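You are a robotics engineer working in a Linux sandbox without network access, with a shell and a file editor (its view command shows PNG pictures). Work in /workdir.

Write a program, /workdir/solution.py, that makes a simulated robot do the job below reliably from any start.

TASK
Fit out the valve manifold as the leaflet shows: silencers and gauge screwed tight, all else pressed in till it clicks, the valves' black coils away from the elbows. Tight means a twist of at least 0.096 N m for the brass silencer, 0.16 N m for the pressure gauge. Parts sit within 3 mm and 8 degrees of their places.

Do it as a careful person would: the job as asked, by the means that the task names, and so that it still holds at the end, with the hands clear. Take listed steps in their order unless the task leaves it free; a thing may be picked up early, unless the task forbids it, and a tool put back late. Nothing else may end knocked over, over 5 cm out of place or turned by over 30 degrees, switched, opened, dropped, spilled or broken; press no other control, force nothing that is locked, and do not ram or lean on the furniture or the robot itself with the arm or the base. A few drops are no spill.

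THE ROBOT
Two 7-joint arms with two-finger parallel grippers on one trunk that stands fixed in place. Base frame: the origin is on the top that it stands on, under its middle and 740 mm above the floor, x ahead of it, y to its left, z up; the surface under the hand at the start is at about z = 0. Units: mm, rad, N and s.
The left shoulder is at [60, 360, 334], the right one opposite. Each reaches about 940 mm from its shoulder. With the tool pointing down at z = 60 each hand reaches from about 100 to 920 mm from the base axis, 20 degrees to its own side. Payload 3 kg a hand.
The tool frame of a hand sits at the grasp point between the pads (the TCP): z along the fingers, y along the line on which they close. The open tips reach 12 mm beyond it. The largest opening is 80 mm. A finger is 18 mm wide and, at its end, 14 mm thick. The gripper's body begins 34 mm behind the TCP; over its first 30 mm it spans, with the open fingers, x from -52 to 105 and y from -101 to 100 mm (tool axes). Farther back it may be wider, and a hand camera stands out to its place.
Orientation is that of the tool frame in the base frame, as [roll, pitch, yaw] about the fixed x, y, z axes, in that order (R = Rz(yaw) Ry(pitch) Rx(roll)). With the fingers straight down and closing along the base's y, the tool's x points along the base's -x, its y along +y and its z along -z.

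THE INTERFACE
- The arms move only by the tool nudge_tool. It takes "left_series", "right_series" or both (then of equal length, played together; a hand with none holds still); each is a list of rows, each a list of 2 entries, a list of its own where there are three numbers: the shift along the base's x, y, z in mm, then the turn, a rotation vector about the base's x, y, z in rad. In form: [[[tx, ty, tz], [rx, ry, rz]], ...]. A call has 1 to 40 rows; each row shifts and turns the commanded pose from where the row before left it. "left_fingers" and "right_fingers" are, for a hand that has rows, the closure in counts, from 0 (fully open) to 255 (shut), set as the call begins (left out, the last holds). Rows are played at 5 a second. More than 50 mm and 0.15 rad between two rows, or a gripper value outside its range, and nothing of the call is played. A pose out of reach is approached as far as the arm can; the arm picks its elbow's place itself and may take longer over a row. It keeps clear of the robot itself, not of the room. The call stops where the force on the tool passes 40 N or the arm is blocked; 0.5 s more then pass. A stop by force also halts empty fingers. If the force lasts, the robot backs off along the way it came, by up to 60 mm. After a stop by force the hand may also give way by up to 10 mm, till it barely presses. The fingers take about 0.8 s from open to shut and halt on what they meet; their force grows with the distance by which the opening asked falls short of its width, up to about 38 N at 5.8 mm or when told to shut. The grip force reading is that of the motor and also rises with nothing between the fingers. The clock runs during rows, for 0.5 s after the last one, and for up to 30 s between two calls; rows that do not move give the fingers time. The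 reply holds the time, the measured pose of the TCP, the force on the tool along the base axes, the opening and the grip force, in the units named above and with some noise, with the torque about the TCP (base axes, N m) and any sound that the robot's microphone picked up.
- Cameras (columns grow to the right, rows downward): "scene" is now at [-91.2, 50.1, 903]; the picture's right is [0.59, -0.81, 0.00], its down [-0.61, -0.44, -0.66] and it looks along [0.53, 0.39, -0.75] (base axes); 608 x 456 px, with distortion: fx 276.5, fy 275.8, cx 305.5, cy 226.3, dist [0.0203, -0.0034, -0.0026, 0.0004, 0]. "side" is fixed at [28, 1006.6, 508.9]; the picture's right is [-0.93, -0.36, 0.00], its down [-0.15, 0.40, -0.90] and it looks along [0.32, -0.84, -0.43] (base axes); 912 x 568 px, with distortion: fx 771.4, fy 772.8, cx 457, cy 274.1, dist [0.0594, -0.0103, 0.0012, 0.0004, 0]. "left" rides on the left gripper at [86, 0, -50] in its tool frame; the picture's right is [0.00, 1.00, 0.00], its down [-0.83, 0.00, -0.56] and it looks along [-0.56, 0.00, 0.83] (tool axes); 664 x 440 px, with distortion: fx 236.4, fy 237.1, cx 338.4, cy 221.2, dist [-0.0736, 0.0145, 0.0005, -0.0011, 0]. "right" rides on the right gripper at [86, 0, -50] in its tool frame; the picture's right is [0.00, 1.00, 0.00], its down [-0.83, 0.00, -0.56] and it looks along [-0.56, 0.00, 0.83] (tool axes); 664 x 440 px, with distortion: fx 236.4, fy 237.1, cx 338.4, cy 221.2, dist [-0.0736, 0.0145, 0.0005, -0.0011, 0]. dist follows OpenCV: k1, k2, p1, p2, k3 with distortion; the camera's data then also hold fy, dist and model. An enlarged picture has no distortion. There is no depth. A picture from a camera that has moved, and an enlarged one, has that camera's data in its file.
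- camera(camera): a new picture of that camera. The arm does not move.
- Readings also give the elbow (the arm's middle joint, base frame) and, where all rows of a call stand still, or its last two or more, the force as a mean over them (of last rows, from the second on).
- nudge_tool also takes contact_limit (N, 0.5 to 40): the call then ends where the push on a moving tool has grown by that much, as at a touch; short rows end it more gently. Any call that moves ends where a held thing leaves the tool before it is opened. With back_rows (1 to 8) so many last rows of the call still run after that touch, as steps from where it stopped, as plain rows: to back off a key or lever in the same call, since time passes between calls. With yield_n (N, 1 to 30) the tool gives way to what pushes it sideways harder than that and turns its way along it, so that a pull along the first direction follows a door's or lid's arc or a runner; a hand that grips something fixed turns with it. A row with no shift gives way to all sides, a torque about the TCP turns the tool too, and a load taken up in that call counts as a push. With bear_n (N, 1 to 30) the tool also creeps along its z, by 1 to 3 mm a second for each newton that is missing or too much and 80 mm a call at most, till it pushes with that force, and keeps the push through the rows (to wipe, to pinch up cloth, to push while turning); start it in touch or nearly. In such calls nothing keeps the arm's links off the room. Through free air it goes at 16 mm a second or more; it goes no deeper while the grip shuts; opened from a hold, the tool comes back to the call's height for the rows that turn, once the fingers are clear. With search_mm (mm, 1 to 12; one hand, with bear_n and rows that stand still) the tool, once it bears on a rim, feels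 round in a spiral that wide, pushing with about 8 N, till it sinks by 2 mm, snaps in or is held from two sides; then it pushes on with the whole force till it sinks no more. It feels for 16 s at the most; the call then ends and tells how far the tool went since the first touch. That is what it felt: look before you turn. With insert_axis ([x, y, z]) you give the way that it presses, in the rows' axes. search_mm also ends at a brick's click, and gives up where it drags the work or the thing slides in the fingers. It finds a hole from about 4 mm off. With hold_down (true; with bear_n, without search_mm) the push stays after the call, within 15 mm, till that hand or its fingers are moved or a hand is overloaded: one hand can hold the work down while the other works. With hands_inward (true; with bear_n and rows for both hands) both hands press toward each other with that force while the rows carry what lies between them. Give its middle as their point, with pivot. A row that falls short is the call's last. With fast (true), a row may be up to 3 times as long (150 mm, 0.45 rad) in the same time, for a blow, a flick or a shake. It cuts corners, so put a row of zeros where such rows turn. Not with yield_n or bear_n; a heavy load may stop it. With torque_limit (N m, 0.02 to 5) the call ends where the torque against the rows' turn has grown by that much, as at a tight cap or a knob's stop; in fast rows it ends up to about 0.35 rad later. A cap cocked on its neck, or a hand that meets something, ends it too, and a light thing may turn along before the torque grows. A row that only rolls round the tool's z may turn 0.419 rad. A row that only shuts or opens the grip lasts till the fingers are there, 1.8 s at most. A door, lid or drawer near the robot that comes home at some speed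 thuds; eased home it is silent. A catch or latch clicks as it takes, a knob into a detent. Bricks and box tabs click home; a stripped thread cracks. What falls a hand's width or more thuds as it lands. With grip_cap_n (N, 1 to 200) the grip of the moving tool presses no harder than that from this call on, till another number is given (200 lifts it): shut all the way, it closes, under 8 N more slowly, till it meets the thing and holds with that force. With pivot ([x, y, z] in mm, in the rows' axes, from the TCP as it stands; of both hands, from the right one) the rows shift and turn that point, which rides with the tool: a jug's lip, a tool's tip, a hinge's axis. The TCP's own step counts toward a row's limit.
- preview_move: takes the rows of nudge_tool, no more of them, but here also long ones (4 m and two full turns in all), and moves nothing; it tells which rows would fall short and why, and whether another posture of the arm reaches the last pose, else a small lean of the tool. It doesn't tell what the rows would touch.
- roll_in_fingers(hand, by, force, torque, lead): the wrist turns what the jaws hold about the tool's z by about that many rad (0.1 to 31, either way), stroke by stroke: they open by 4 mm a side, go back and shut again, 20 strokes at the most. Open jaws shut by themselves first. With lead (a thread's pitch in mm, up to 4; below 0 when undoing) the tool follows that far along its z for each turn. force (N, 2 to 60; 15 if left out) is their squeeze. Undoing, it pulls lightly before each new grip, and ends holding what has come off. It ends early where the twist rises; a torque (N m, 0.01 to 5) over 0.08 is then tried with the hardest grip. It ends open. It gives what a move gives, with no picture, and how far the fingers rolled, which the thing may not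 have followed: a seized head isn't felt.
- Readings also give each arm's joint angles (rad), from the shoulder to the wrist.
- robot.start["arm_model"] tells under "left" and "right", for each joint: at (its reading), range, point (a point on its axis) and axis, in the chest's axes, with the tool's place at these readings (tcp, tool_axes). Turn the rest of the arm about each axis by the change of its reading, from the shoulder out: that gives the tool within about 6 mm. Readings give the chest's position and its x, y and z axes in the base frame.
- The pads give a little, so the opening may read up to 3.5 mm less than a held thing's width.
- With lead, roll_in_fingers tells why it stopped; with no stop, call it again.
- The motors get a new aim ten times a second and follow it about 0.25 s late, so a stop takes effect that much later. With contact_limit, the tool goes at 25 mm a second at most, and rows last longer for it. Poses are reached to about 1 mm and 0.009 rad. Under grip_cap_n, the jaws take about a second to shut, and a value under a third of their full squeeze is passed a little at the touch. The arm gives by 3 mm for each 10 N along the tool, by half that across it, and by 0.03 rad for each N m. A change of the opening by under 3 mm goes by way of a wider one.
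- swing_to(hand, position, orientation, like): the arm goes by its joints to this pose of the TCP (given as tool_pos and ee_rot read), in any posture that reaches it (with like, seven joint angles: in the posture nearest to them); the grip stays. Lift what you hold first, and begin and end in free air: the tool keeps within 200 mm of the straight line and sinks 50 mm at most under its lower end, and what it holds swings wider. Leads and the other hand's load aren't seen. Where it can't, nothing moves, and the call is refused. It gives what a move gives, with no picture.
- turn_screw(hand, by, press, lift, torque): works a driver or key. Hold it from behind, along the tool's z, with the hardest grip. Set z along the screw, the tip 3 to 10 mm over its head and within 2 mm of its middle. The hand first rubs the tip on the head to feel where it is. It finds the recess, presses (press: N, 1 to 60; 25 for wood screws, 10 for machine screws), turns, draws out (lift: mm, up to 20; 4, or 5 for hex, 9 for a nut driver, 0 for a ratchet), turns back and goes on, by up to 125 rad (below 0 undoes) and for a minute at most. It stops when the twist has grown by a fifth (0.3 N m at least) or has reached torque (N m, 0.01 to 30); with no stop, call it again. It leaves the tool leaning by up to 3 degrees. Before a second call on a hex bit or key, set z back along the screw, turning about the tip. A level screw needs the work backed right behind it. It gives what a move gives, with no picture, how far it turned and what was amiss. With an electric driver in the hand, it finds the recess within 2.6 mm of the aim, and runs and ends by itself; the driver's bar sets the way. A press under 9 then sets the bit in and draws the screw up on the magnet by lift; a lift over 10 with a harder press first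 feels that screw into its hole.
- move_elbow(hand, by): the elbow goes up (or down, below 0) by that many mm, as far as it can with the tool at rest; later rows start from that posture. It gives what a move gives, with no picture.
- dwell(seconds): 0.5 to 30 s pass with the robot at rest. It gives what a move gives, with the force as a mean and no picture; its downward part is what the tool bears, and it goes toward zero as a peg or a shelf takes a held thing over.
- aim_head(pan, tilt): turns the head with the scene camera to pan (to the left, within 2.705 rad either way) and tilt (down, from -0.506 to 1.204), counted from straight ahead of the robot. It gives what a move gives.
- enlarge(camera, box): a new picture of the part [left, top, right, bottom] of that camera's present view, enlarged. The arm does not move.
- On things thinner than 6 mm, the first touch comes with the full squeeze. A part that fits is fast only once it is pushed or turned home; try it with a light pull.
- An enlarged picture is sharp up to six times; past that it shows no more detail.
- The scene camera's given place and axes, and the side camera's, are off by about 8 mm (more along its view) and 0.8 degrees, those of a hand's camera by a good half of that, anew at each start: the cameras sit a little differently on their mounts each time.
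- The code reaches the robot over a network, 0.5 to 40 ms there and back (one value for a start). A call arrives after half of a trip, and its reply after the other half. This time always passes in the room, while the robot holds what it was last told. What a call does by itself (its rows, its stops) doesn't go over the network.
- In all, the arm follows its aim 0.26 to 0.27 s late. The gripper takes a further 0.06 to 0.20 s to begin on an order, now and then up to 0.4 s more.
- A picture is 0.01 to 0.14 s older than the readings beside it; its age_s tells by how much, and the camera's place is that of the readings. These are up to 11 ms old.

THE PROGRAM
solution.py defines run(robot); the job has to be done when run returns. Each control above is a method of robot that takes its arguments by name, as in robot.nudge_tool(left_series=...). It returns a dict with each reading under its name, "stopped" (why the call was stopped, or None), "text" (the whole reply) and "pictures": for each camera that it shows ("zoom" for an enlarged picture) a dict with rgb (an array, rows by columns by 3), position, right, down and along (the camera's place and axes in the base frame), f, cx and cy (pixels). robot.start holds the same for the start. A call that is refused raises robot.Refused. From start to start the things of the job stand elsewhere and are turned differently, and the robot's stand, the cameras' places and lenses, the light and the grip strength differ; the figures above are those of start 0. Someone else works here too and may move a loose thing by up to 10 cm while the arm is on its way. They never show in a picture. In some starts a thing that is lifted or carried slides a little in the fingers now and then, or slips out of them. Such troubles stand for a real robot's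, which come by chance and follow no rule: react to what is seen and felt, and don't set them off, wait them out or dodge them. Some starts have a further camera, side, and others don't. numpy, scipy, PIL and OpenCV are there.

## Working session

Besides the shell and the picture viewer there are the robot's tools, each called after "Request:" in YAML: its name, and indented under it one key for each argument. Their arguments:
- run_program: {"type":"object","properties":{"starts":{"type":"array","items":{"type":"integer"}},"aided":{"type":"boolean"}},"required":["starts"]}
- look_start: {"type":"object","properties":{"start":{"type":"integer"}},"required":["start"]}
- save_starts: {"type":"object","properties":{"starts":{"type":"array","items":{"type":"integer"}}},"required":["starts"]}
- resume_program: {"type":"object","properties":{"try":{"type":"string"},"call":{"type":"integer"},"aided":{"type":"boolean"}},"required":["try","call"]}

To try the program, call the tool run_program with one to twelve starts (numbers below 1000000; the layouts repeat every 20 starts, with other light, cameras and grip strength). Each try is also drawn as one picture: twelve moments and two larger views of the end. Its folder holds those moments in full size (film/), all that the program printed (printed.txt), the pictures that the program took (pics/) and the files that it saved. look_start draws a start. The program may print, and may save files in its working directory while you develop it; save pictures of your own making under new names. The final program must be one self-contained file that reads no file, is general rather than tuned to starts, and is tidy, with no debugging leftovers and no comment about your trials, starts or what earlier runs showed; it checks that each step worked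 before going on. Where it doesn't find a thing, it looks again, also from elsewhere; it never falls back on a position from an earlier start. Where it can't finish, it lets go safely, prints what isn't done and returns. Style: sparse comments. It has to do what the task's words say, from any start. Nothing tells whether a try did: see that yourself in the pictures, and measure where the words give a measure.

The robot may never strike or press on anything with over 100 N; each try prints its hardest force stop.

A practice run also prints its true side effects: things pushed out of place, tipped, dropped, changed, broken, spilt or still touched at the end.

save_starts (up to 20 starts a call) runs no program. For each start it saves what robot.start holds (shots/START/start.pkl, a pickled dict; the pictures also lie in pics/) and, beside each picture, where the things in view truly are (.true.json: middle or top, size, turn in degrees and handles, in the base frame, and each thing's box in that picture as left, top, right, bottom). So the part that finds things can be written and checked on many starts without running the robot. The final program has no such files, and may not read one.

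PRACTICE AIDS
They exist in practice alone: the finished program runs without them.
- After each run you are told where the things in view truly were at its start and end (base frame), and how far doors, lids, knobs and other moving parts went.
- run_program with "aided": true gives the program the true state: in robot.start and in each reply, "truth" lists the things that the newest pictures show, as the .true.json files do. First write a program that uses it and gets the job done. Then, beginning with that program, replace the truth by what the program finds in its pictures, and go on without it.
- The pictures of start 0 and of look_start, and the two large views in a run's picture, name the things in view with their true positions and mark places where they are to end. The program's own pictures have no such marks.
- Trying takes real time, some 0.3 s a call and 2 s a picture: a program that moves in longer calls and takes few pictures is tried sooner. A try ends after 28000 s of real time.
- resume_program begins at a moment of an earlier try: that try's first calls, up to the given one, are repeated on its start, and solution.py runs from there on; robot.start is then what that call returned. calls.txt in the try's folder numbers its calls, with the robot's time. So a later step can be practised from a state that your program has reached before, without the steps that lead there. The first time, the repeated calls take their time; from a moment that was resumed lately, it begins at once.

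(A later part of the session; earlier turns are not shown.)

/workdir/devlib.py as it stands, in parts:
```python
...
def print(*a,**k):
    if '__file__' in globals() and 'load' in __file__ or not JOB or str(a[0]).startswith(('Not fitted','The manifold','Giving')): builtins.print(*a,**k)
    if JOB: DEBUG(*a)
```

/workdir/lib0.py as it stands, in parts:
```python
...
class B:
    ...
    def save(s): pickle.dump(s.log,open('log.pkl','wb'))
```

Request:
run_program:
  starts: [212,213,214,216,217,218,219]

```text
start 212: the program ran to its end; ended at 2254 s after 1177 calls; force stops 0; side effects: none; picture: runs/040_start212/film.png
truly, at the start (base frame, mm): blue valve middle [330.0, 434.0, 27.0], turned -107.0 degrees; orange valve middle [434.0, 631.0, 27.0], turned -158.0 degrees; green valve middle [196.0, 587.0, 27.0], turned -103.0 degrees; blanking module middle [404.0, 501.0, 23.0], turned -91.0 degrees; elbow connector middle [267.0, 174.0, 19.0], turned 13.0 degrees; elbow connector middle [321.0, 300.0, 19.0], turned -149.0 degrees; elbow connector middle [461.0, 293.0, 7.0], turned 146.0 degrees; stop plug middle [440.0, 349.0, 12.0], turned -15.0 degrees; brass silencer middle [355.0, 83.0, 23.0], turned 93.0 degrees; brass silencer middle [321.0, 175.0, 23.0], turned -85.0 degrees; pressure gauge middle [412.0, 102.0, 22.0], turned 71.0 degrees; leaflet middle [574.0, -190.0, 133.0], turned -90.0 degrees; pin carrier middle [405.0, -65.0, 29.0], turned -75.0 degrees; output flange middle [410.0, 30.0, 7.0], turned -90.0 degrees; valve holder middle [405.0, 475.0, 10.0], turned -90.0 degrees; leaflet middle [574.0, 350.0, 133.0], turned -90.0 degrees
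truly, at the end (base frame, mm): blue valve middle [264.0, 414.0, 41.0], turned -90.0 degrees; orange valve middle [264.0, 377.0, 41.0], turned -90.0 degrees; green valve middle [264.0, 305.0, 41.0], turned -90.0 degrees; blanking module middle [264.0, 341.0, 29.0], turned -90.0 degrees; elbow connector middle [213.0, 377.0, 31.0], turned -85.0 degrees; elbow connector middle [213.0, 413.0, 31.0], turned -86.0 degrees; elbow connector middle [213.0, 305.0, 31.0], turned -90.0 degrees; stop plug middle [216.0, 341.0, 29.0], turned -67.0 degrees; brass silencer middle [224.0, 459.0, 41.0], turned 143.0 degrees; brass silencer middle [276.0, 459.0, 41.0], turned -170.0 degrees; pressure gauge middle [250.0, 247.0, 39.0], turned -78.0 degrees
truly, parts that move: third main switch turns from 0 (shut) to 90 (open) degrees: 90 at the start, 90 to 90 on the way, 90 at the end
gauge: the part has slipped out of the fingers
elbow: the part is not seen clearly in the fingers
The manifold is fitted out.

start 213: the program ran to its end; ended at 1566 s after 755 calls; force stops 0; side effects: none; picture: runs/040_start213/film.png
truly, at the start (base frame, mm): blue valve middle [402.0, 244.0, 35.0], turned -93.0 degrees; orange valve middle [326.0, 381.0, 9.0], turned 132.0 degrees; green valve middle [324.0, 8.0, 27.0], turned 39.0 degrees; blanking module middle [399.0, 192.0, 23.0], turned -93.0 degrees; elbow connector middle [345.0, 133.0, 7.0], turned 113.0 degrees; elbow connector middle [530.0, -99.0, 19.0], turned -29.0 degrees; elbow connector middle [330.0, 85.0, 19.0], turned -177.0 degrees; stop plug middle [328.0, 196.0, 17.0], turned 39.0 degrees; brass silencer middle [380.0, 3.0, 35.0], turned -90.0 degrees; brass silencer middle [336.0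, -49.0, 23.0], turned -147.0 degrees; pressure gauge middle [330.0, -102.0, 22.0], turned 78.0 degrees; leaflet middle [566.0, 156.0, 133.0], turned -90.0 degrees; valve holder middle [403.0, 270.0, 10.0], turned -93.0 degrees; output flange middle [410.0, -170.0, 7.0], turned -90.0 degrees; pin carrier middle [405.0, -265.0, 29.0], turned -75.0 degrees; fitting holder middle [405.0, 25.0, 10.0], turned -90.0 degrees
truly, at the end (base frame, mm): blue valve middle [264.0, 213.0, 41.0], turned -90.0 degrees; orange valve middle [264.0, 177.0, 41.0], turned -90.0 degrees; green valve middle [264.0, 105.0, 41.0], turned -90.0 degrees; blanking module middle [264.0, 141.0, 29.0], turned -90.0 degrees; elbow connector middle [213.0, 105.0, 31.0], turned -91.0 degrees; elbow connector middle [213.0, 177.0, 31.0], turned -90.0 degrees; elbow connector middle [213.0, 213.0, 31.0], turned -91.0 degrees; stop plug middle [216.0, 141.0, 29.0], turned -172.0 degrees; brass silencer middle [224.0, 259.0, 41.0], turned -39.0 degrees; brass silencer middle [276.0, 259.0, 41.0], turned 3.0 degrees; pressure gauge middle [250.0, 47.0, 39.0], turned 85.0 degrees
truly, parts that move: third main switch turns from 0 (shut) to 90 (open) degrees: 90 at the start, 90 to 90 on the way, 90 at the end
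The manifold is fitted out.

start 214: the program ran to its end; ended at 1343 s after 705 calls; force stops 0; side effects: none; picture: runs/040_start214/film.png
truly, at the start (base frame, mm): blue valve middle [389.0, 137.0, 20.0], turned 0.0 degrees; orange valve middle [292.0, 443.0, 27.0], turned 79.0 degrees; green valve middle [258.0, 330.0, 27.0], turned 19.0 degrees; blanking module middle [478.0, 427.0, 15.0], turned 115.0 degrees; elbow connector middle [224.0, -3.0, 19.0], turned -115.0 degrees; elbow connector middle [328.0, -40.0, 19.0], turned 27.0 degrees; elbow connector middle [369.0, 72.0, 7.0], turned 16.0 degrees; stop plug middle [378.0, 235.0, 17.0], turned 26.0 degrees; brass silencer middle [512.0, -119.0, 23.0], turned -73.0 degrees; brass silencer middle [377.0, 44.0, 23.0], turned -58.0 degrees; pressure gauge middle [455.0, -57.0, 33.0], turned -90.0 degrees; leaflet middle [625.0, 155.0, 133.0], turned -91.0 degrees; valve holder middle [455.0, 275.0, 10.0], turned -90.0 degrees; output flange middle [460.0, -170.0, 7.0], turned -90.0 degrees; fitting holder middle [455.0, 25.0, 10.0], turned -90.0 degrees; pin carrier middle [455.0, -265.0, 29.0], turned -75.0 degrees
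truly, at the end (base frame, mm): blue valve middle [314.0, 213.0, 41.0], turned -90.0 degrees; orange valve middle [314.0, 177.0, 41.0], turned -90.0 degrees; green valve middle [314.0, 105.0, 41.0], turned -90.0 degrees; blanking module middle [314.0, 141.0, 29.0], turned -90.0 degrees; elbow connector middle [263.0, 177.0, 31.0], turned -90.0 degrees; elbow connector middle [263.0, 213.0, 31.0], turned -91.0 degrees; elbow connector middle [263.0, 105.0, 31.0], turned -90.0 degrees; stop plug middle [266.0, 141.0, 29.0], turned 177.0 degrees; brass silencer middle [326.0, 259.0, 41.0], turned -140.0 degrees; brass silencer middle [274.0, 259.0, 41.0], turned -169.0 degrees; pressure gauge middle [300.0, 47.0, 39.0], turned 25.0 degrees
truly, parts that move: third main switch turns from 0 (shut) to 90 (open) degrees: 90 at the start, 90 to 90 on the way, 90 at the end
elbow: the part is not seen clearly in the fingers
The manifold is fitted out.

start 216: the program ran to its end; ended at 1330 s after 639 calls; force stops 0; side effects: none; picture: runs/040_start216/film.png
truly, at the start (base frame, mm): blue valve middle [262.0, 352.0, 27.0], turned -34.0 degrees; orange valve middle [307.0, 418.0, 27.0], turned -106.0 degrees; green valve middle [529.0, 421.0, 27.0], turned 79.0 degrees; blanking module middle [332.0, 96.0, 15.0], turned -20.0 degrees; elbow connector middle [315.0, 217.0, 19.0], turned 67.0 degrees; elbow connector middle [453.0, -35.0, 19.0], turned -107.0 degrees; elbow connector middle [154.0, 139.0, 19.0], turned -98.0 degrees; stop plug middle [189.0, 309.0, 17.0], turned -92.0 degrees; brass silencer middle [320.0, -17.0, 23.0], turned 29.0 degrees; brass silencer middle [493.0, -104.0, 23.0], turned -159.0 degrees; pressure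 gauge middle [352.0, -75.0, 22.0], turned -108.0 degrees; leaflet middle [574.0, 150.0, 133.0], turned -90.0 degrees; fitting holder middle [405.0, 25.0, 10.0], turned -90.0 degrees; valve holder middle [405.0, 275.0, 10.0], turned -90.0 degrees; third main switch middle [571.0, 542.0, 8.0], turned to 90.0 degrees (shut 0.0, open 90.0)
truly, at the end (base frame, mm): blue valve middle [264.0, 213.0, 41.0], turned -90.0 degrees; orange valve middle [264.0, 177.0, 41.0], turned -90.0 degrees; green valve middle [264.0, 105.0, 41.0], turned -90.0 degrees; blanking module middle [264.0, 141.0, 29.0], turned -90.0 degrees; elbow connector middle [213.0, 105.0, 31.0], turned -90.0 degrees; elbow connector middle [213.0, 177.0, 31.0], turned -90.0 degrees; elbow connector middle [213.0, 213.0, 31.0], turned -90.0 degrees; stop plug middle [216.0, 141.0, 29.0], turned 107.0 degrees; brass silencer middle [276.0, 259.0, 41.0], turned 8.0 degrees; brass silencer middle [224.0, 259.0, 41.0], turned -27.0 degrees; pressure gauge middle [250.0, 47.0, 39.0], turned -116.0 degrees
truly, parts that move: third main switch turns from 0 (shut) to 90 (open) degrees: 90 at the start, 90 to 90 on the way, 90 at the end
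The manifold is fitted out.

start 217: the program ran to its end; ended at 1595 s after 875 calls; force stops 0; side effects: none; picture: runs/040_start217/film.png
truly, at the start (base frame, mm): blue valve middle [309.0, 360.0, 27.0], turned -147.0 degrees; orange valve middle [533.0, 437.0, 27.0], turned 72.0 degrees; green valve middle [387.0, 220.0, 9.0], turned -36.0 degrees; blanking module middle [442.0, 425.0, 15.0], turned -118.0 degrees; elbow connector middle [281.0, -100.0, 19.0], turned 59.0 degrees; elbow connector middle [526.0, -143.0, 19.0], turned -35.0 degrees; elbow connector middle [377.0, 144.0, 19.0], turned -140.0 degrees; stop plug middle [366.0, 104.0, 17.0], turned 147.0 degrees; brass silencer middle [384.0, -119.0, 23.0], turned -128.0 degrees; brass silencer middle [389.0, 61.0, 23.0], turned 0.0 degrees; pressure gauge middle [455.0, -113.0, 22.0], turned -47.0 degrees; output flange middle [460.0, -170.0, 7.0], turned -90.0 degrees; valve holder middle [457.0, 268.0, 10.0], turned -87.0 degrees; leaflet middle [623.0, 158.0, 133.0], turned -91.0 degrees; fitting holder middle [455.0, 25.0, 10.0], turned -90.0 degrees; pin carrier middle [455.0, -265.0, 29.0], turned -75.0 degrees
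truly, at the end (base frame, mm): blue valve middle [314.0, 213.0, 41.0], turned -90.0 degrees; orange valve middle [314.0, 177.0, 41.0], turned -90.0 degrees; green valve middle [314.0, 105.0, 41.0], turned -90.0 degrees; blanking module middle [314.0, 141.0, 29.0], turned -90.0 degrees; elbow connector middle [263.0, 105.0, 31.0], turned -88.0 degrees; elbow connector middle [263.0, 176.0, 31.0], turned -89.0 degrees; elbow connector middle [263.0, 213.0, 31.0], turned -89.0 degrees; stop plug middle [266.0, 141.0, 29.0], turned -16.0 degrees; brass silencer middle [326.0, 259.0, 41.0], turned 134.0 degrees; brass silencer middle [274.0, 259.0, 41.0], turned 62.0 degrees; pressure gauge middle [300.0, 47.0, 39.0], turned -7.0 degrees
truly, parts that move: third main switch turns from 0 (shut) to 90 (open) degrees: 90 at the start, 90 to 90 on the way, 90 at the end
elbow: stopped (right hand): the held thing left the tool; the commanded pose is now the measured one
The manifold is fitted out.

start 218: the program ran to its end; ended at 1312 s after 633 calls; force stops 0; side effects: none; picture: runs/040_start218/film.png
truly, at the start (base frame, mm): blue valve middle [272.0, 380.0, 27.0], turned 147.0 degrees; orange valve middle [316.0, 305.0, 27.0], turned 174.0 degrees; green valve middle [495.0, 412.0, 27.0], turned 27.0 degrees; blanking module middle [405.0, 197.0, 23.0], turned -90.0 degrees; elbow connector middle [414.0, -82.0, 19.0], turned 169.0 degrees; elbow connector middle [324.0, 171.0, 7.0], turned 53.0 degrees; elbow connector middle [322.0, -82.0, 19.0], turned -46.0 degrees; stop plug middle [506.0, -112.0, 17.0], turned 38.0 degrees; brass silencer middle [391.0, -155.0, 23.0], turned 19.0 degrees; brass silencer middle [314.0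, 154.0, 23.0], turned -179.0 degrees; pressure gauge middle [347.0, 55.0, 22.0], turned -33.0 degrees; leaflet middle [574.0, 150.0, 133.0], turned -90.0 degrees; fitting holder middle [407.0, 36.0, 10.0], turned -95.0 degrees; output flange middle [431.0, -179.0, 7.0], turned -86.0 degrees; pin carrier middle [405.0, -265.0, 29.0], turned -75.0 degrees; ball bearing middle [320.0, -185.0, 6.0], turned -90.0 degrees
truly, at the end (base frame, mm): blue valve middle [264.0, 213.0, 41.0], turned -90.0 degrees; orange valve middle [264.0, 177.0, 41.0], turned -90.0 degrees; green valve middle [264.0, 105.0, 41.0], turned -90.0 degrees; blanking module middle [264.0, 141.0, 29.0], turned -90.0 degrees; elbow connector middle [213.0, 177.0, 31.0], turned -90.0 degrees; elbow connector middle [213.0, 105.0, 31.0], turned -90.0 degrees; elbow connector middle [213.0, 213.0, 31.0], turned -89.0 degrees; stop plug middle [216.0, 141.0, 29.0], turned 128.0 degrees; brass silencer middle [276.0, 259.0, 41.0], turned 163.0 degrees; brass silencer middle [224.0, 259.0, 41.0], turned 129.0 degrees; pressure gauge middle [250.0, 47.0, 39.0], turned 111.0 degrees
truly, parts that move: third main switch turns from 0 (shut) to 90 (open) degrees: 90 at the start, 90 to 90 on the way, 90 at the end
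The manifold is fitted out.

start 219: the program ran to its end; ended at 1534 s after 669 calls; force stops 0; side effects: none; picture: runs/040_start219/film.png
truly, at the start (base frame, mm): blue valve middle [408.0, 343.0, 35.0], turned -95.0 degrees; orange valve middle [376.0, 531.0, 27.0], turned 38.0 degrees; green valve middle [265.0, 441.0, 27.0], turned -71.0 degrees; blanking module middle [403.0, 292.0, 23.0], turned -95.0 degrees; elbow connector middle [328.0, 302.0, 19.0], turned 171.0 degrees; elbow connector middle [453.0, 57.0, 19.0], turned -93.0 degrees; elbow connector middle [358.0, 230.0, 19.0], turned 148.0 degrees; stop plug middle [349.0, -26.0, 17.0], turned -166.0 degrees; brass silencer middle [469.0, -34.0, 23.0], turned -176.0 degrees; brass silencer middle [314.0, 206.0, 23.0], turned 99.0 degrees; pressure gauge middle [337.0, 32.0, 22.0], turned 2.0 degrees; leaflet middle [574.0, 250.0, 133.0], turned -90.0 degrees; valve holder middle [410.0, 369.0, 10.0], turned -95.0 degrees; fitting holder middle [405.0, 125.0, 10.0], turned -90.0 degrees; output flange middle [410.0, -70.0, 7.0], turned -90.0 degrees; pin carrier middle [405.0, -165.0, 29.0], turned -75.0 degrees
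truly, at the end (base frame, mm): blue valve middle [264.0, 313.0, 41.0], turned -90.0 degrees; orange valve middle [264.0, 277.0, 41.0], turned -90.0 degrees; green valve middle [264.0, 205.0, 41.0], turned -90.0 degrees; blanking module middle [264.0, 241.0, 29.0], turned -90.0 degrees; elbow connector middle [213.0, 205.0, 31.0], turned -89.0 degrees; elbow connector middle [213.0, 277.0, 31.0], turned -90.0 degrees; elbow connector middle [213.0, 313.0, 31.0], turned -90.0 degrees; stop plug middle [216.0, 241.0, 29.0], turned 89.0 degrees; brass silencer middle [276.0, 359.0, 41.0], turned 79.0 degrees; brass silencer middle [224.0, 359.0, 41.0], turned 106.0 degrees; pressure gauge middle [250.0, 147.0, 39.0], turned 128.0 degrees
truly, parts that move: third main switch turns from 0 (shut) to 90 (open) degrees: 90 at the start, 90 to 90 on the way, 90 at the end
The manifold is fitted out.
```

```bash
cd /workdir && md5sum solution.py /tmp/sol_040.py && ls -d runs/04*; python - <<'E'
from PIL import Image
for s in (212,):
    im=Image.open(f'runs/040_start{s}/film.png'); print(im.size)
E
ls runs/040_start212/film
```

```text
d791dfc3bbcc97818fc3fada29393a0e  solution.py
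d791dfc3bbcc97818fc3fada29393a0e  /tmp/sol_040.py
runs/040_start212
runs/040_start213
runs/040_start214
runs/040_start216
runs/040_start217
runs/040_start218
runs/040_start219
(1280, 1000)
00_0s.png
01_40s.png
02_108s.png
03_154s.png
04_225s.png
05_485s.png
06_809s.png
07_1114s.png
08_1393s.png
09_1631s.png
10_2011s.png
11_2254s.png
```

View /workdir/runs/040_start212/film.png

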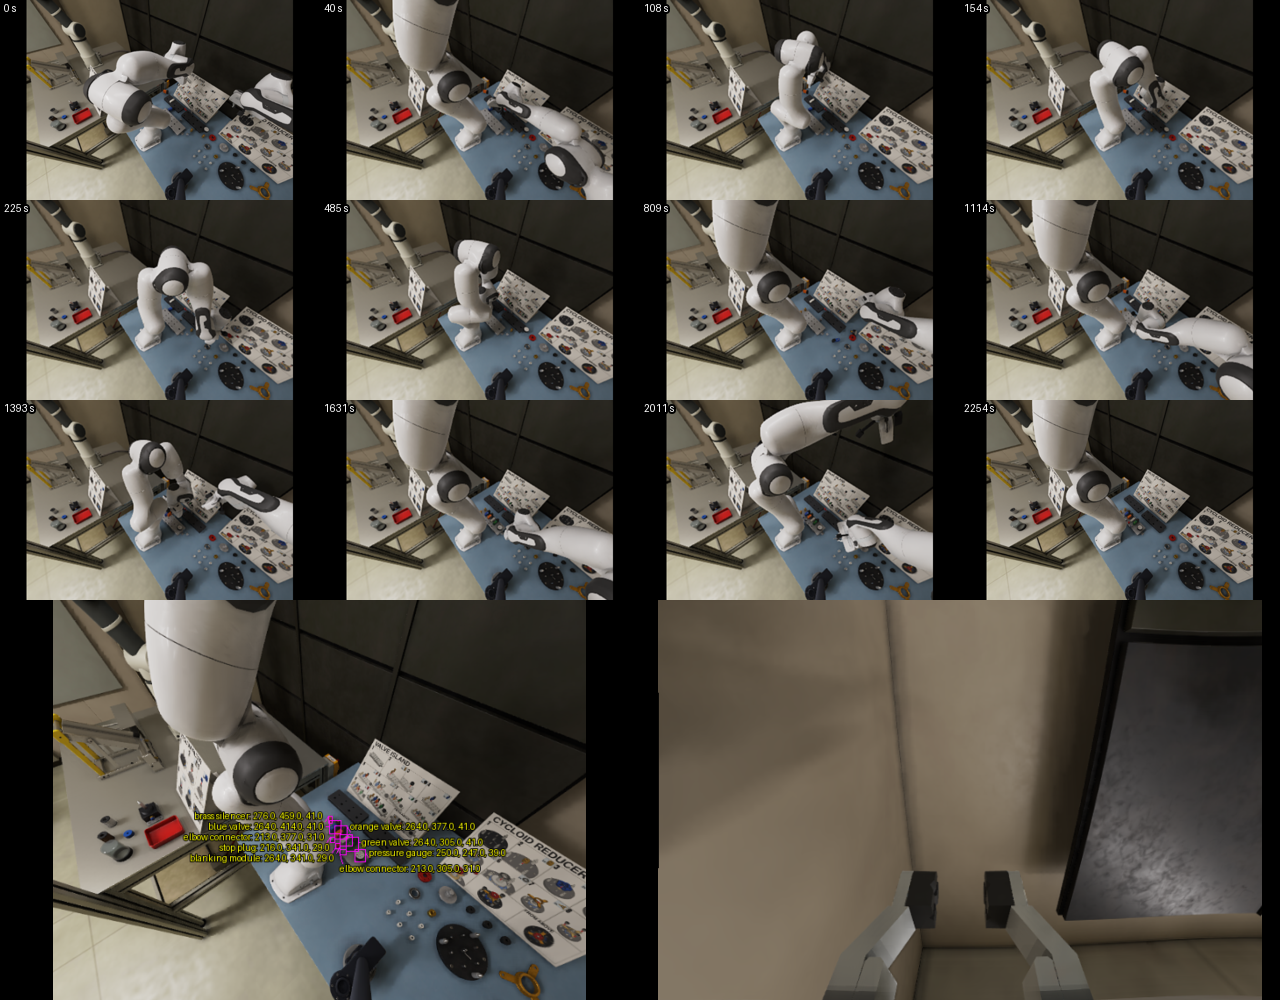

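Request:
run_program:
  starts: [221,249,235,220,226]

```text
start 221: the program ran to its end; ended at 1641 s after 795 calls; force stops 0; side effects: none; picture: runs/041_start221/film.png
truly, at the start (base frame, mm): blue valve middle [257.0, 374.0, 27.0], turned -43.0 degrees; orange valve middle [540.0, 420.0, 27.0], turned 130.0 degrees; green valve middle [386.0, 424.0, 27.0], turned 64.0 degrees; blanking module middle [328.0, 218.0, 15.0], turned -75.0 degrees; elbow connector middle [331.0, 161.0, 19.0], turned 71.0 degrees; elbow connector middle [459.0, -50.0, 7.0], turned 32.0 degrees; elbow connector middle [316.0, 324.0, 19.0], turned 1.0 degrees; stop plug middle [341.0, 20.0, 17.0], turned 20.0 degrees; brass silencer middle [473.0, -118.0, 23.0], turned -9.0 degrees; brass silencer middle [338.0, 100.0, 23.0], turned 23.0 degrees; pressure gauge middle [350.0, -69.0, 22.0], turned -105.0 degrees; leaflet middle [574.0, 150.0, 133.0], turned -90.0 degrees; valve holder middle [405.0, 275.0, 10.0], turned -90.0 degrees; fitting holder middle [405.0, 25.0, 10.0], turned -90.0 degrees; third main switch middle [571.0, 542.0, 8.0], turned to 90.0 degrees (shut 0.0, open 90.0); output flange middle [410.0, -170.0, 7.0], turned -90.0 degrees
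truly, at the end (base frame, mm): blue valve middle [264.0, 213.0, 41.0], turned -90.0 degrees; orange valve middle [264.0, 177.0, 41.0], turned -90.0 degrees; green valve middle [264.0, 105.0, 41.0], turned -90.0 degrees; blanking module middle [264.0, 141.0, 29.0], turned -90.0 degrees; elbow connector middle [213.0, 177.0, 31.0], turned -87.0 degrees; elbow connector middle [213.0, 105.0, 31.0], turned -89.0 degrees; elbow connector middle [213.0, 213.0, 31.0], turned -90.0 degrees; stop plug middle [216.0, 141.0, 29.0], turned 125.0 degrees; brass silencer middle [224.0, 259.0, 41.0], turned 133.0 degrees; brass silencer middle [276.0, 259.0, 41.0], turned 1.0 degrees; pressure gauge middle [250.0, 47.0, 39.0], turned 112.0 degrees
truly, parts that move: third main switch turns from 0 (shut) to 90 (open) degrees: 90 at the start, 90 to 90 on the way, 90 at the end
blanking module: the fingers shut on nothing
The manifold is fitted out.

start 249: the program ran to its end; ended at 1173 s after 591 calls; force stops 0; side effects: none; picture: runs/041_start249/film.png
truly, at the start (base frame, mm): blue valve middle [455.0, 299.0, 35.0], turned -90.0 degrees; orange valve middle [417.0, 481.0, 27.0], turned -63.0 degrees; green valve middle [571.0, 467.0, 27.0], turned 120.0 degrees; blanking module middle [248.0, 429.0, 15.0], turned -93.0 degrees; elbow connector middle [377.0, 302.0, 19.0], turned -106.0 degrees; elbow connector middle [300.0, -6.0, 19.0], turned -88.0 degrees; elbow connector middle [559.0, -73.0, 19.0], turned -24.0 degrees; stop plug middle [388.0, 375.0, 17.0], turned 156.0 degrees; brass silencer middle [374.0, 113.0, 23.0], turned 27.0 degrees; brass silencer middle [429.0, -78.0, 23.0], turned 91.0 degrees; pressure gauge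 middle [371.0, 204.0, 17.0], turned -49.0 degrees; fitting holder middle [455.0, 75.0, 10.0], turned -90.0 degrees; output flange middle [460.0, -120.0, 7.0], turned -90.0 degrees; leaflet middle [609.0, 203.0, 133.0], turned -90.0 degrees; ball bearing middle [370.0, -135.0, 6.0], turned -90.0 degrees; pin carrier middle [455.0, -215.0, 29.0], turned -75.0 degrees
truly, at the end (base frame, mm): blue valve middle [314.0, 263.0, 41.0], turned -90.0 degrees; orange valve middle [314.0, 227.0, 41.0], turned -90.0 degrees; green valve middle [314.0, 155.0, 41.0], turned -90.0 degrees; blanking module middle [314.0, 191.0, 29.0], turned -90.0 degrees; elbow connector middle [263.0, 155.0, 31.0], turned -90.0 degrees; elbow connector middle [263.0, 263.0, 31.0], turned -90.0 degrees; elbow connector middle [263.0, 227.0, 31.0], turned -90.0 degrees; stop plug middle [266.0, 191.0, 29.0], turned -99.0 degrees; brass silencer middle [326.0, 309.0, 41.0], turned -68.0 degrees; brass silencer middle [274.0, 309.0, 41.0], turned -159.0 degrees; pressure gauge middle [300.0, 97.0, 39.0], turned 87.0 degrees
truly, parts that move: third main switch turns from 0 (shut) to 90 (open) degrees: 90 at the start, 90 to 90 on the way, 90 at the end
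The manifold is fitted out.

start 235: the program ran to its end; ended at 1471 s after 613 calls; force stops 0; side effects: none; picture: runs/041_start235/film.png
truly, at the start (base frame, mm): blue valve middle [312.0, 480.0, 27.0], turned 10.0 degrees; orange valve middle [511.0, 459.0, 27.0], turned 170.0 degrees; green valve middle [330.0, 150.0, 27.0], turned -8.0 degrees; blanking module middle [307.0, 403.0, 15.0], turned -39.0 degrees; elbow connector middle [312.0, 273.0, 19.0], turned -160.0 degrees; elbow connector middle [325.0, 335.0, 19.0], turned 44.0 degrees; elbow connector middle [270.0, 4.0, 19.0], turned -28.0 degrees; stop plug middle [222.0, 20.0, 17.0], turned 18.0 degrees; brass silencer middle [438.0, -72.0, 23.0], turned -84.0 degrees; brass silencer middle [386.0, -105.0, 23.0], turned 104.0 degrees; pressure gauge middle [324.0, -59.0, 22.0], turned 20.0 degrees; leaflet middle [569.0, 155.0, 133.0], turned -89.0 degrees; fitting holder middle [405.0, 75.0, 10.0], turned -90.0 degrees; output flange middle [407.0, -135.0, 7.0], turned -85.0 degrees; valve holder middle [405.0, 325.0, 10.0], turned -90.0 degrees; third main switch middle [571.0, 592.0, 8.0], turned to 90.0 degrees (shut 0.0, open 90.0)
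truly, at the end (base frame, mm): blue valve middle [264.0, 262.0, 41.0], turned -90.0 degrees; orange valve middle [264.0, 227.0, 41.0], turned -90.0 degrees; green valve middle [264.0, 155.0, 41.0], turned -90.0 degrees; blanking module middle [264.0, 191.0, 29.0], turned -90.0 degrees; elbow connector middle [213.0, 155.0, 31.0], turned -90.0 degrees; elbow connector middle [213.0, 227.0, 31.0], turned -90.0 degrees; elbow connector middle [213.0, 262.0, 31.0], turned -86.0 degrees; stop plug middle [216.0, 191.0, 29.0], turned 168.0 degrees; brass silencer middle [224.0, 309.0, 41.0], turned 27.0 degrees; brass silencer middle [276.0, 309.0, 41.0], turned 65.0 degrees; pressure gauge middle [250.0, 97.0, 39.0], turned -169.0 degrees
truly, parts that move: third main switch turns from 0 (shut) to 90 (open) degrees: 90 at the start, 90 to 90 on the way, 90 at the end
The manifold is fitted out.

start 220: the program ran to its end; ended at 1744 s after 956 calls; force stops 0; side effects: none; picture: runs/041_start220/film.png
truly, at the start (base frame, mm): blue valve middle [377.0, 404.0, 27.0], turned -97.0 degrees; orange valve middle [455.0, 503.0, 35.0], turned -90.0 degrees; green valve middle [275.0, 502.0, 27.0], turned 175.0 degrees; blanking module middle [455.0, 347.0, 23.0], turned -90.0 degrees; elbow connector middle [391.0, 317.0, 19.0], turned -170.0 degrees; elbow connector middle [583.0, 49.0, 19.0], turned 160.0 degrees; elbow connector middle [392.0, 135.0, 7.0], turned -29.0 degrees; stop plug middle [343.0, 530.0, 17.0], turned -6.0 degrees; brass silencer middle [360.0, 360.0, 23.0], turned -62.0 degrees; brass silencer middle [345.0, 141.0, 23.0], turned 146.0 degrees; pressure gauge middle [403.0, 47.0, 22.0], turned -3.0 degrees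; valve holder middle [455.0, 425.0, 10.0], turned -90.0 degrees; leaflet middle [624.0, 300.0, 133.0], turned -90.0 degrees; output flange middle [460.0, -20.0, 7.0], turned -90.0 degrees; fitting holder middle [449.0, 173.0, 10.0], turned -81.0 degrees; pin carrier middle [455.0, -115.0, 29.0], turned -75.0 degrees
truly, at the end (base frame, mm): blue valve middle [314.0, 362.0, 41.0], turned -90.0 degrees; orange valve middle [314.0, 327.0, 41.0], turned -90.0 degrees; green valve middle [314.0, 255.0, 41.0], turned -90.0 degrees; blanking module middle [314.0, 291.0, 29.0], turned -90.0 degrees; elbow connector middle [263.0, 363.0, 31.0], turned -90.0 degrees; elbow connector middle [263.0, 255.0, 31.0], turned -89.0 degrees; elbow connector middle [263.0, 327.0, 31.0], turned -88.0 degrees; stop plug middle [266.0, 291.0, 29.0], turned -36.0 degrees; brass silencer middle [326.0, 409.0, 41.0], turned -22.0 degrees; brass silencer middle [274.0, 409.0, 41.0], turned -44.0 degrees; pressure gauge middle [300.0, 197.0, 39.0], turned 172.0 degrees
truly, parts that move: third main switch turns from 0 (shut) to 90 (open) degrees: 90 at the start, 90 to 90 on the way, 90 at the end
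elbow: the part has slipped out of the fingers
The manifold is fitted out.

start 226: the program ran to its end; ended at 1218 s after 572 calls; force stops 0; side effects: none; picture: runs/041_start226/film.png
truly, at the start (base frame, mm): blue valve middle [304.0, 468.0, 27.0], turned -25.0 degrees; orange valve middle [366.0, 412.0, 27.0], turned 31.0 degrees; green valve middle [464.0, 338.0, 35.0], turned -94.0 degrees; blanking module middle [362.0, 335.0, 15.0], turned 68.0 degrees; elbow connector middle [364.0, 214.0, 19.0], turned 150.0 degrees; elbow connector middle [362.0, 102.0, 19.0], turned -46.0 degrees; elbow connector middle [477.0, 105.0, 25.0], turned -90.0 degrees; stop plug middle [270.0, 44.0, 17.0], turned 111.0 degrees; brass silencer middle [358.0, 162.0, 23.0], turned -32.0 degrees; brass silencer middle [416.0, -93.0, 23.0], turned -30.0 degrees; pressure gauge middle [364.0, 3.0, 22.0], turned -32.0 degrees; fitting holder middle [455.0, 75.0, 10.0], turned -90.0 degrees; leaflet middle [624.0, 200.0, 133.0], turned -90.0 degrees; output flange middle [460.0, -120.0, 7.0], turned -90.0 degrees; ball bearing middle [370.0, -135.0, 6.0], turned -90.0 degrees; pin carrier middle [455.0, -215.0, 29.0], turned -75.0 degrees
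truly, at the end (base frame, mm): blue valve middle [314.0, 263.0, 41.0], turned -90.0 degrees; orange valve middle [314.0, 227.0, 41.0], turned -90.0 degrees; green valve middle [314.0, 155.0, 41.0], turned -90.0 degrees; blanking module middle [314.0, 191.0, 29.0], turned -90.0 degrees; elbow connector middle [263.0, 155.0, 31.0], turned -89.0 degrees; elbow connector middle [263.0, 263.0, 31.0], turned -90.0 degrees; elbow connector middle [263.0, 227.0, 31.0], turned -90.0 degrees; stop plug middle [266.0, 191.0, 29.0], turned -23.0 degrees; brass silencer middle [326.0, 309.0, 41.0], turned 2.0 degrees; brass silencer middle [274.0, 309.0, 41.0], turned -68.0 degrees; pressure gauge middle [300.0, 97.0, 39.0], turned 124.0 degrees
truly, parts that move: third main switch turns from 0 (shut) to 90 (open) degrees: 90 at the start, 90 to 90 on the way, 90 at the end
The manifold is fitted out.
```

```bash
cd /workdir && md5sum solution.py && cmp solution.py runs/041_start226/solution.py && echo same; grep -nE "DEV|DEBUG|SAY\(|TAG\[|TRUTH|truth|open\(|pickle|imwrite|savez|__import__|TODO" solution.py; echo ---; grep -nE "^(import|from) " solution.py; echo ---; grep -niE "(#|\"\"\").*(trial|start [0-9]|earlier run|practice|tuned)" solution.py; echo ---; grep -n "print(" solution.py; python - <<'E'
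from PIL import Image, ImageDraw
import glob
ds=sorted(glob.glob('runs/040_*')+glob.glob('runs/041_*'))
W=Image.new('RGB',(1992,330*3))
for k,d in enumerate(ds):
    al=sorted(glob.glob(d+'/pics/*_zoom.png'),key=lambda f:int(f.split('/')[-1].split('_')[0]))
    im=Image.open(al[-1]).convert('RGB').resize((498,330)); ImageDraw.Draw(im).text((5,5),d[9:],fill='yellow')
    W.paste(im,(498*(k%4),330*(k//4)))
W.save('/tmp/v.png')
E
```

```text
d791dfc3bbcc97818fc3fada29393a0e  solution.py
same
---
6:import collections
7:import contextlib
8:import functools
9:import itertools
10:import warnings
12:import cv2
13:import numpy as np
14:from scipy import ndimage
15:from scipy.optimize import least_squares
16:from scipy.sparse.csgraph import dijkstra
17:from scipy.spatial import ConvexHull, cKDTree
18:from scipy.spatial.transform import Rotation
---
---
2009:                print(f"{kind.name}: {trouble}")
2405:        print(f"Giving up: {reason}.")
2407:    print("Not fitted: " + ", ".join(job.undone()) if job.undone() else "The manifold is fitted out.")
```

View /tmp/v.png

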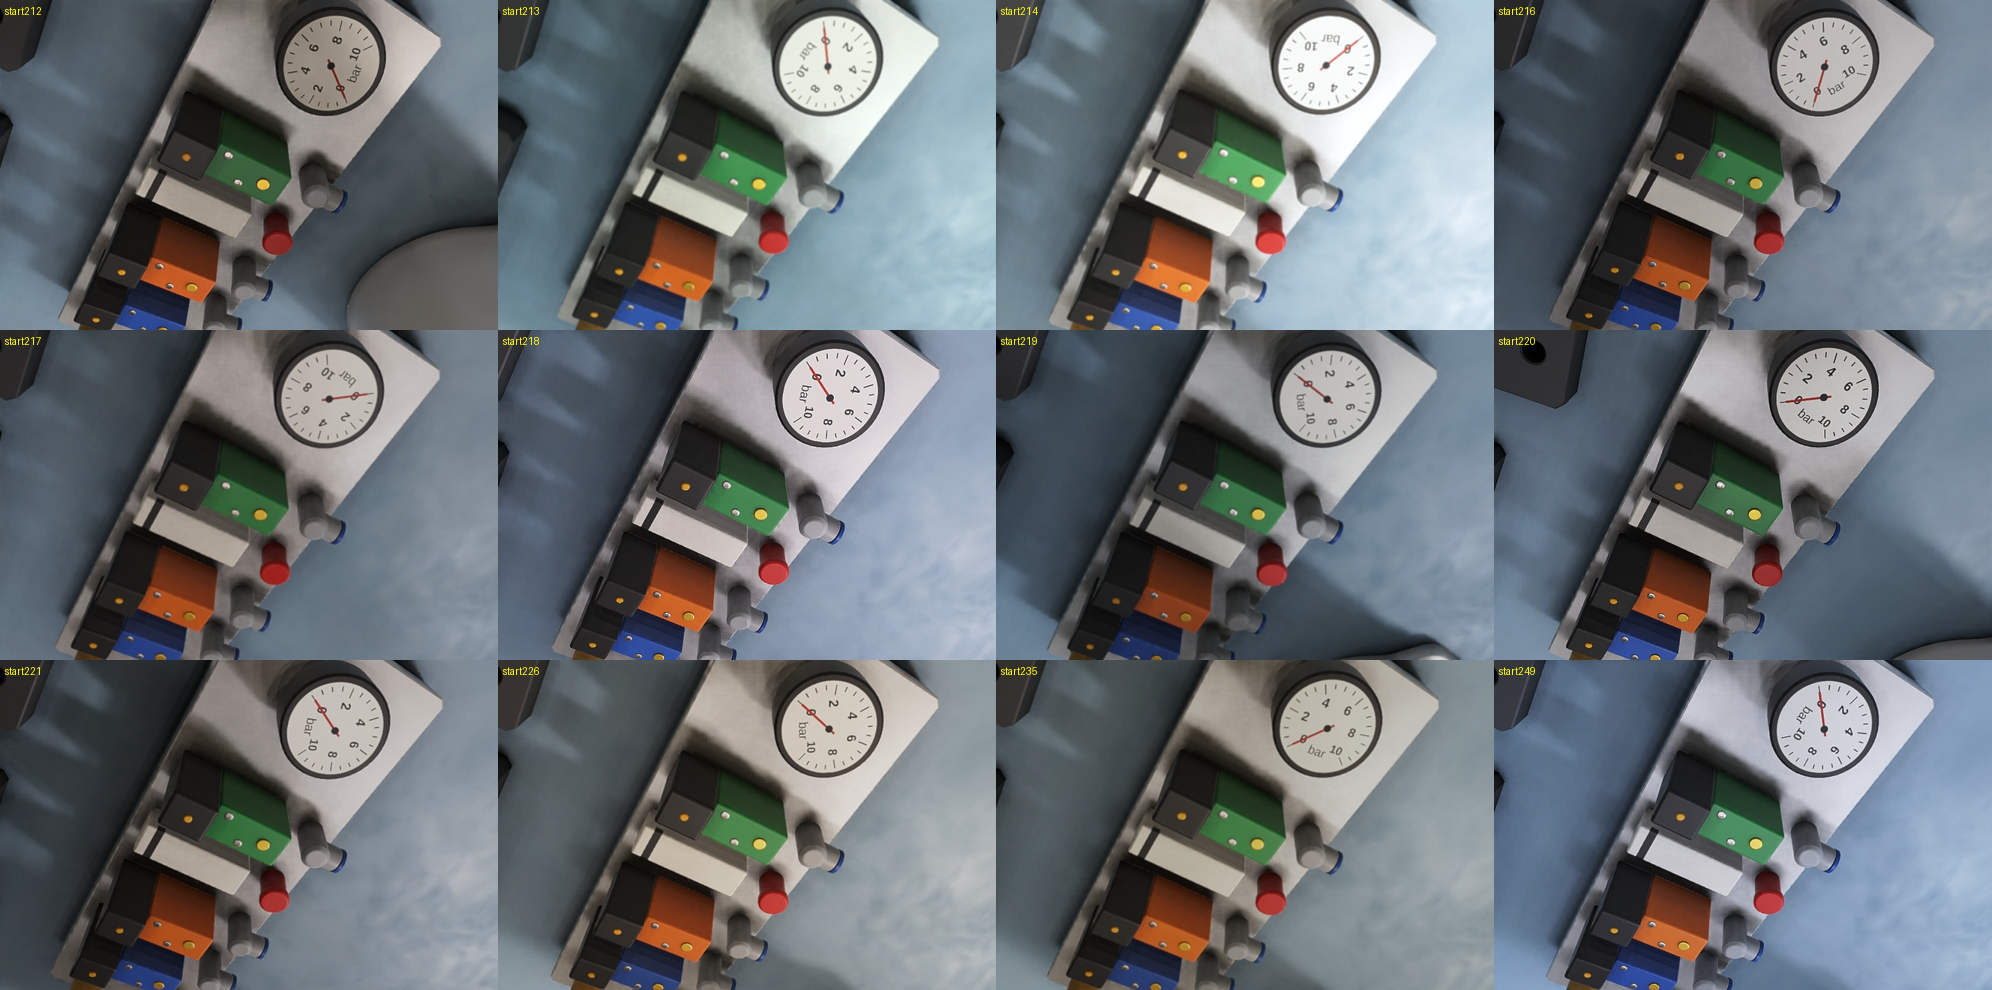

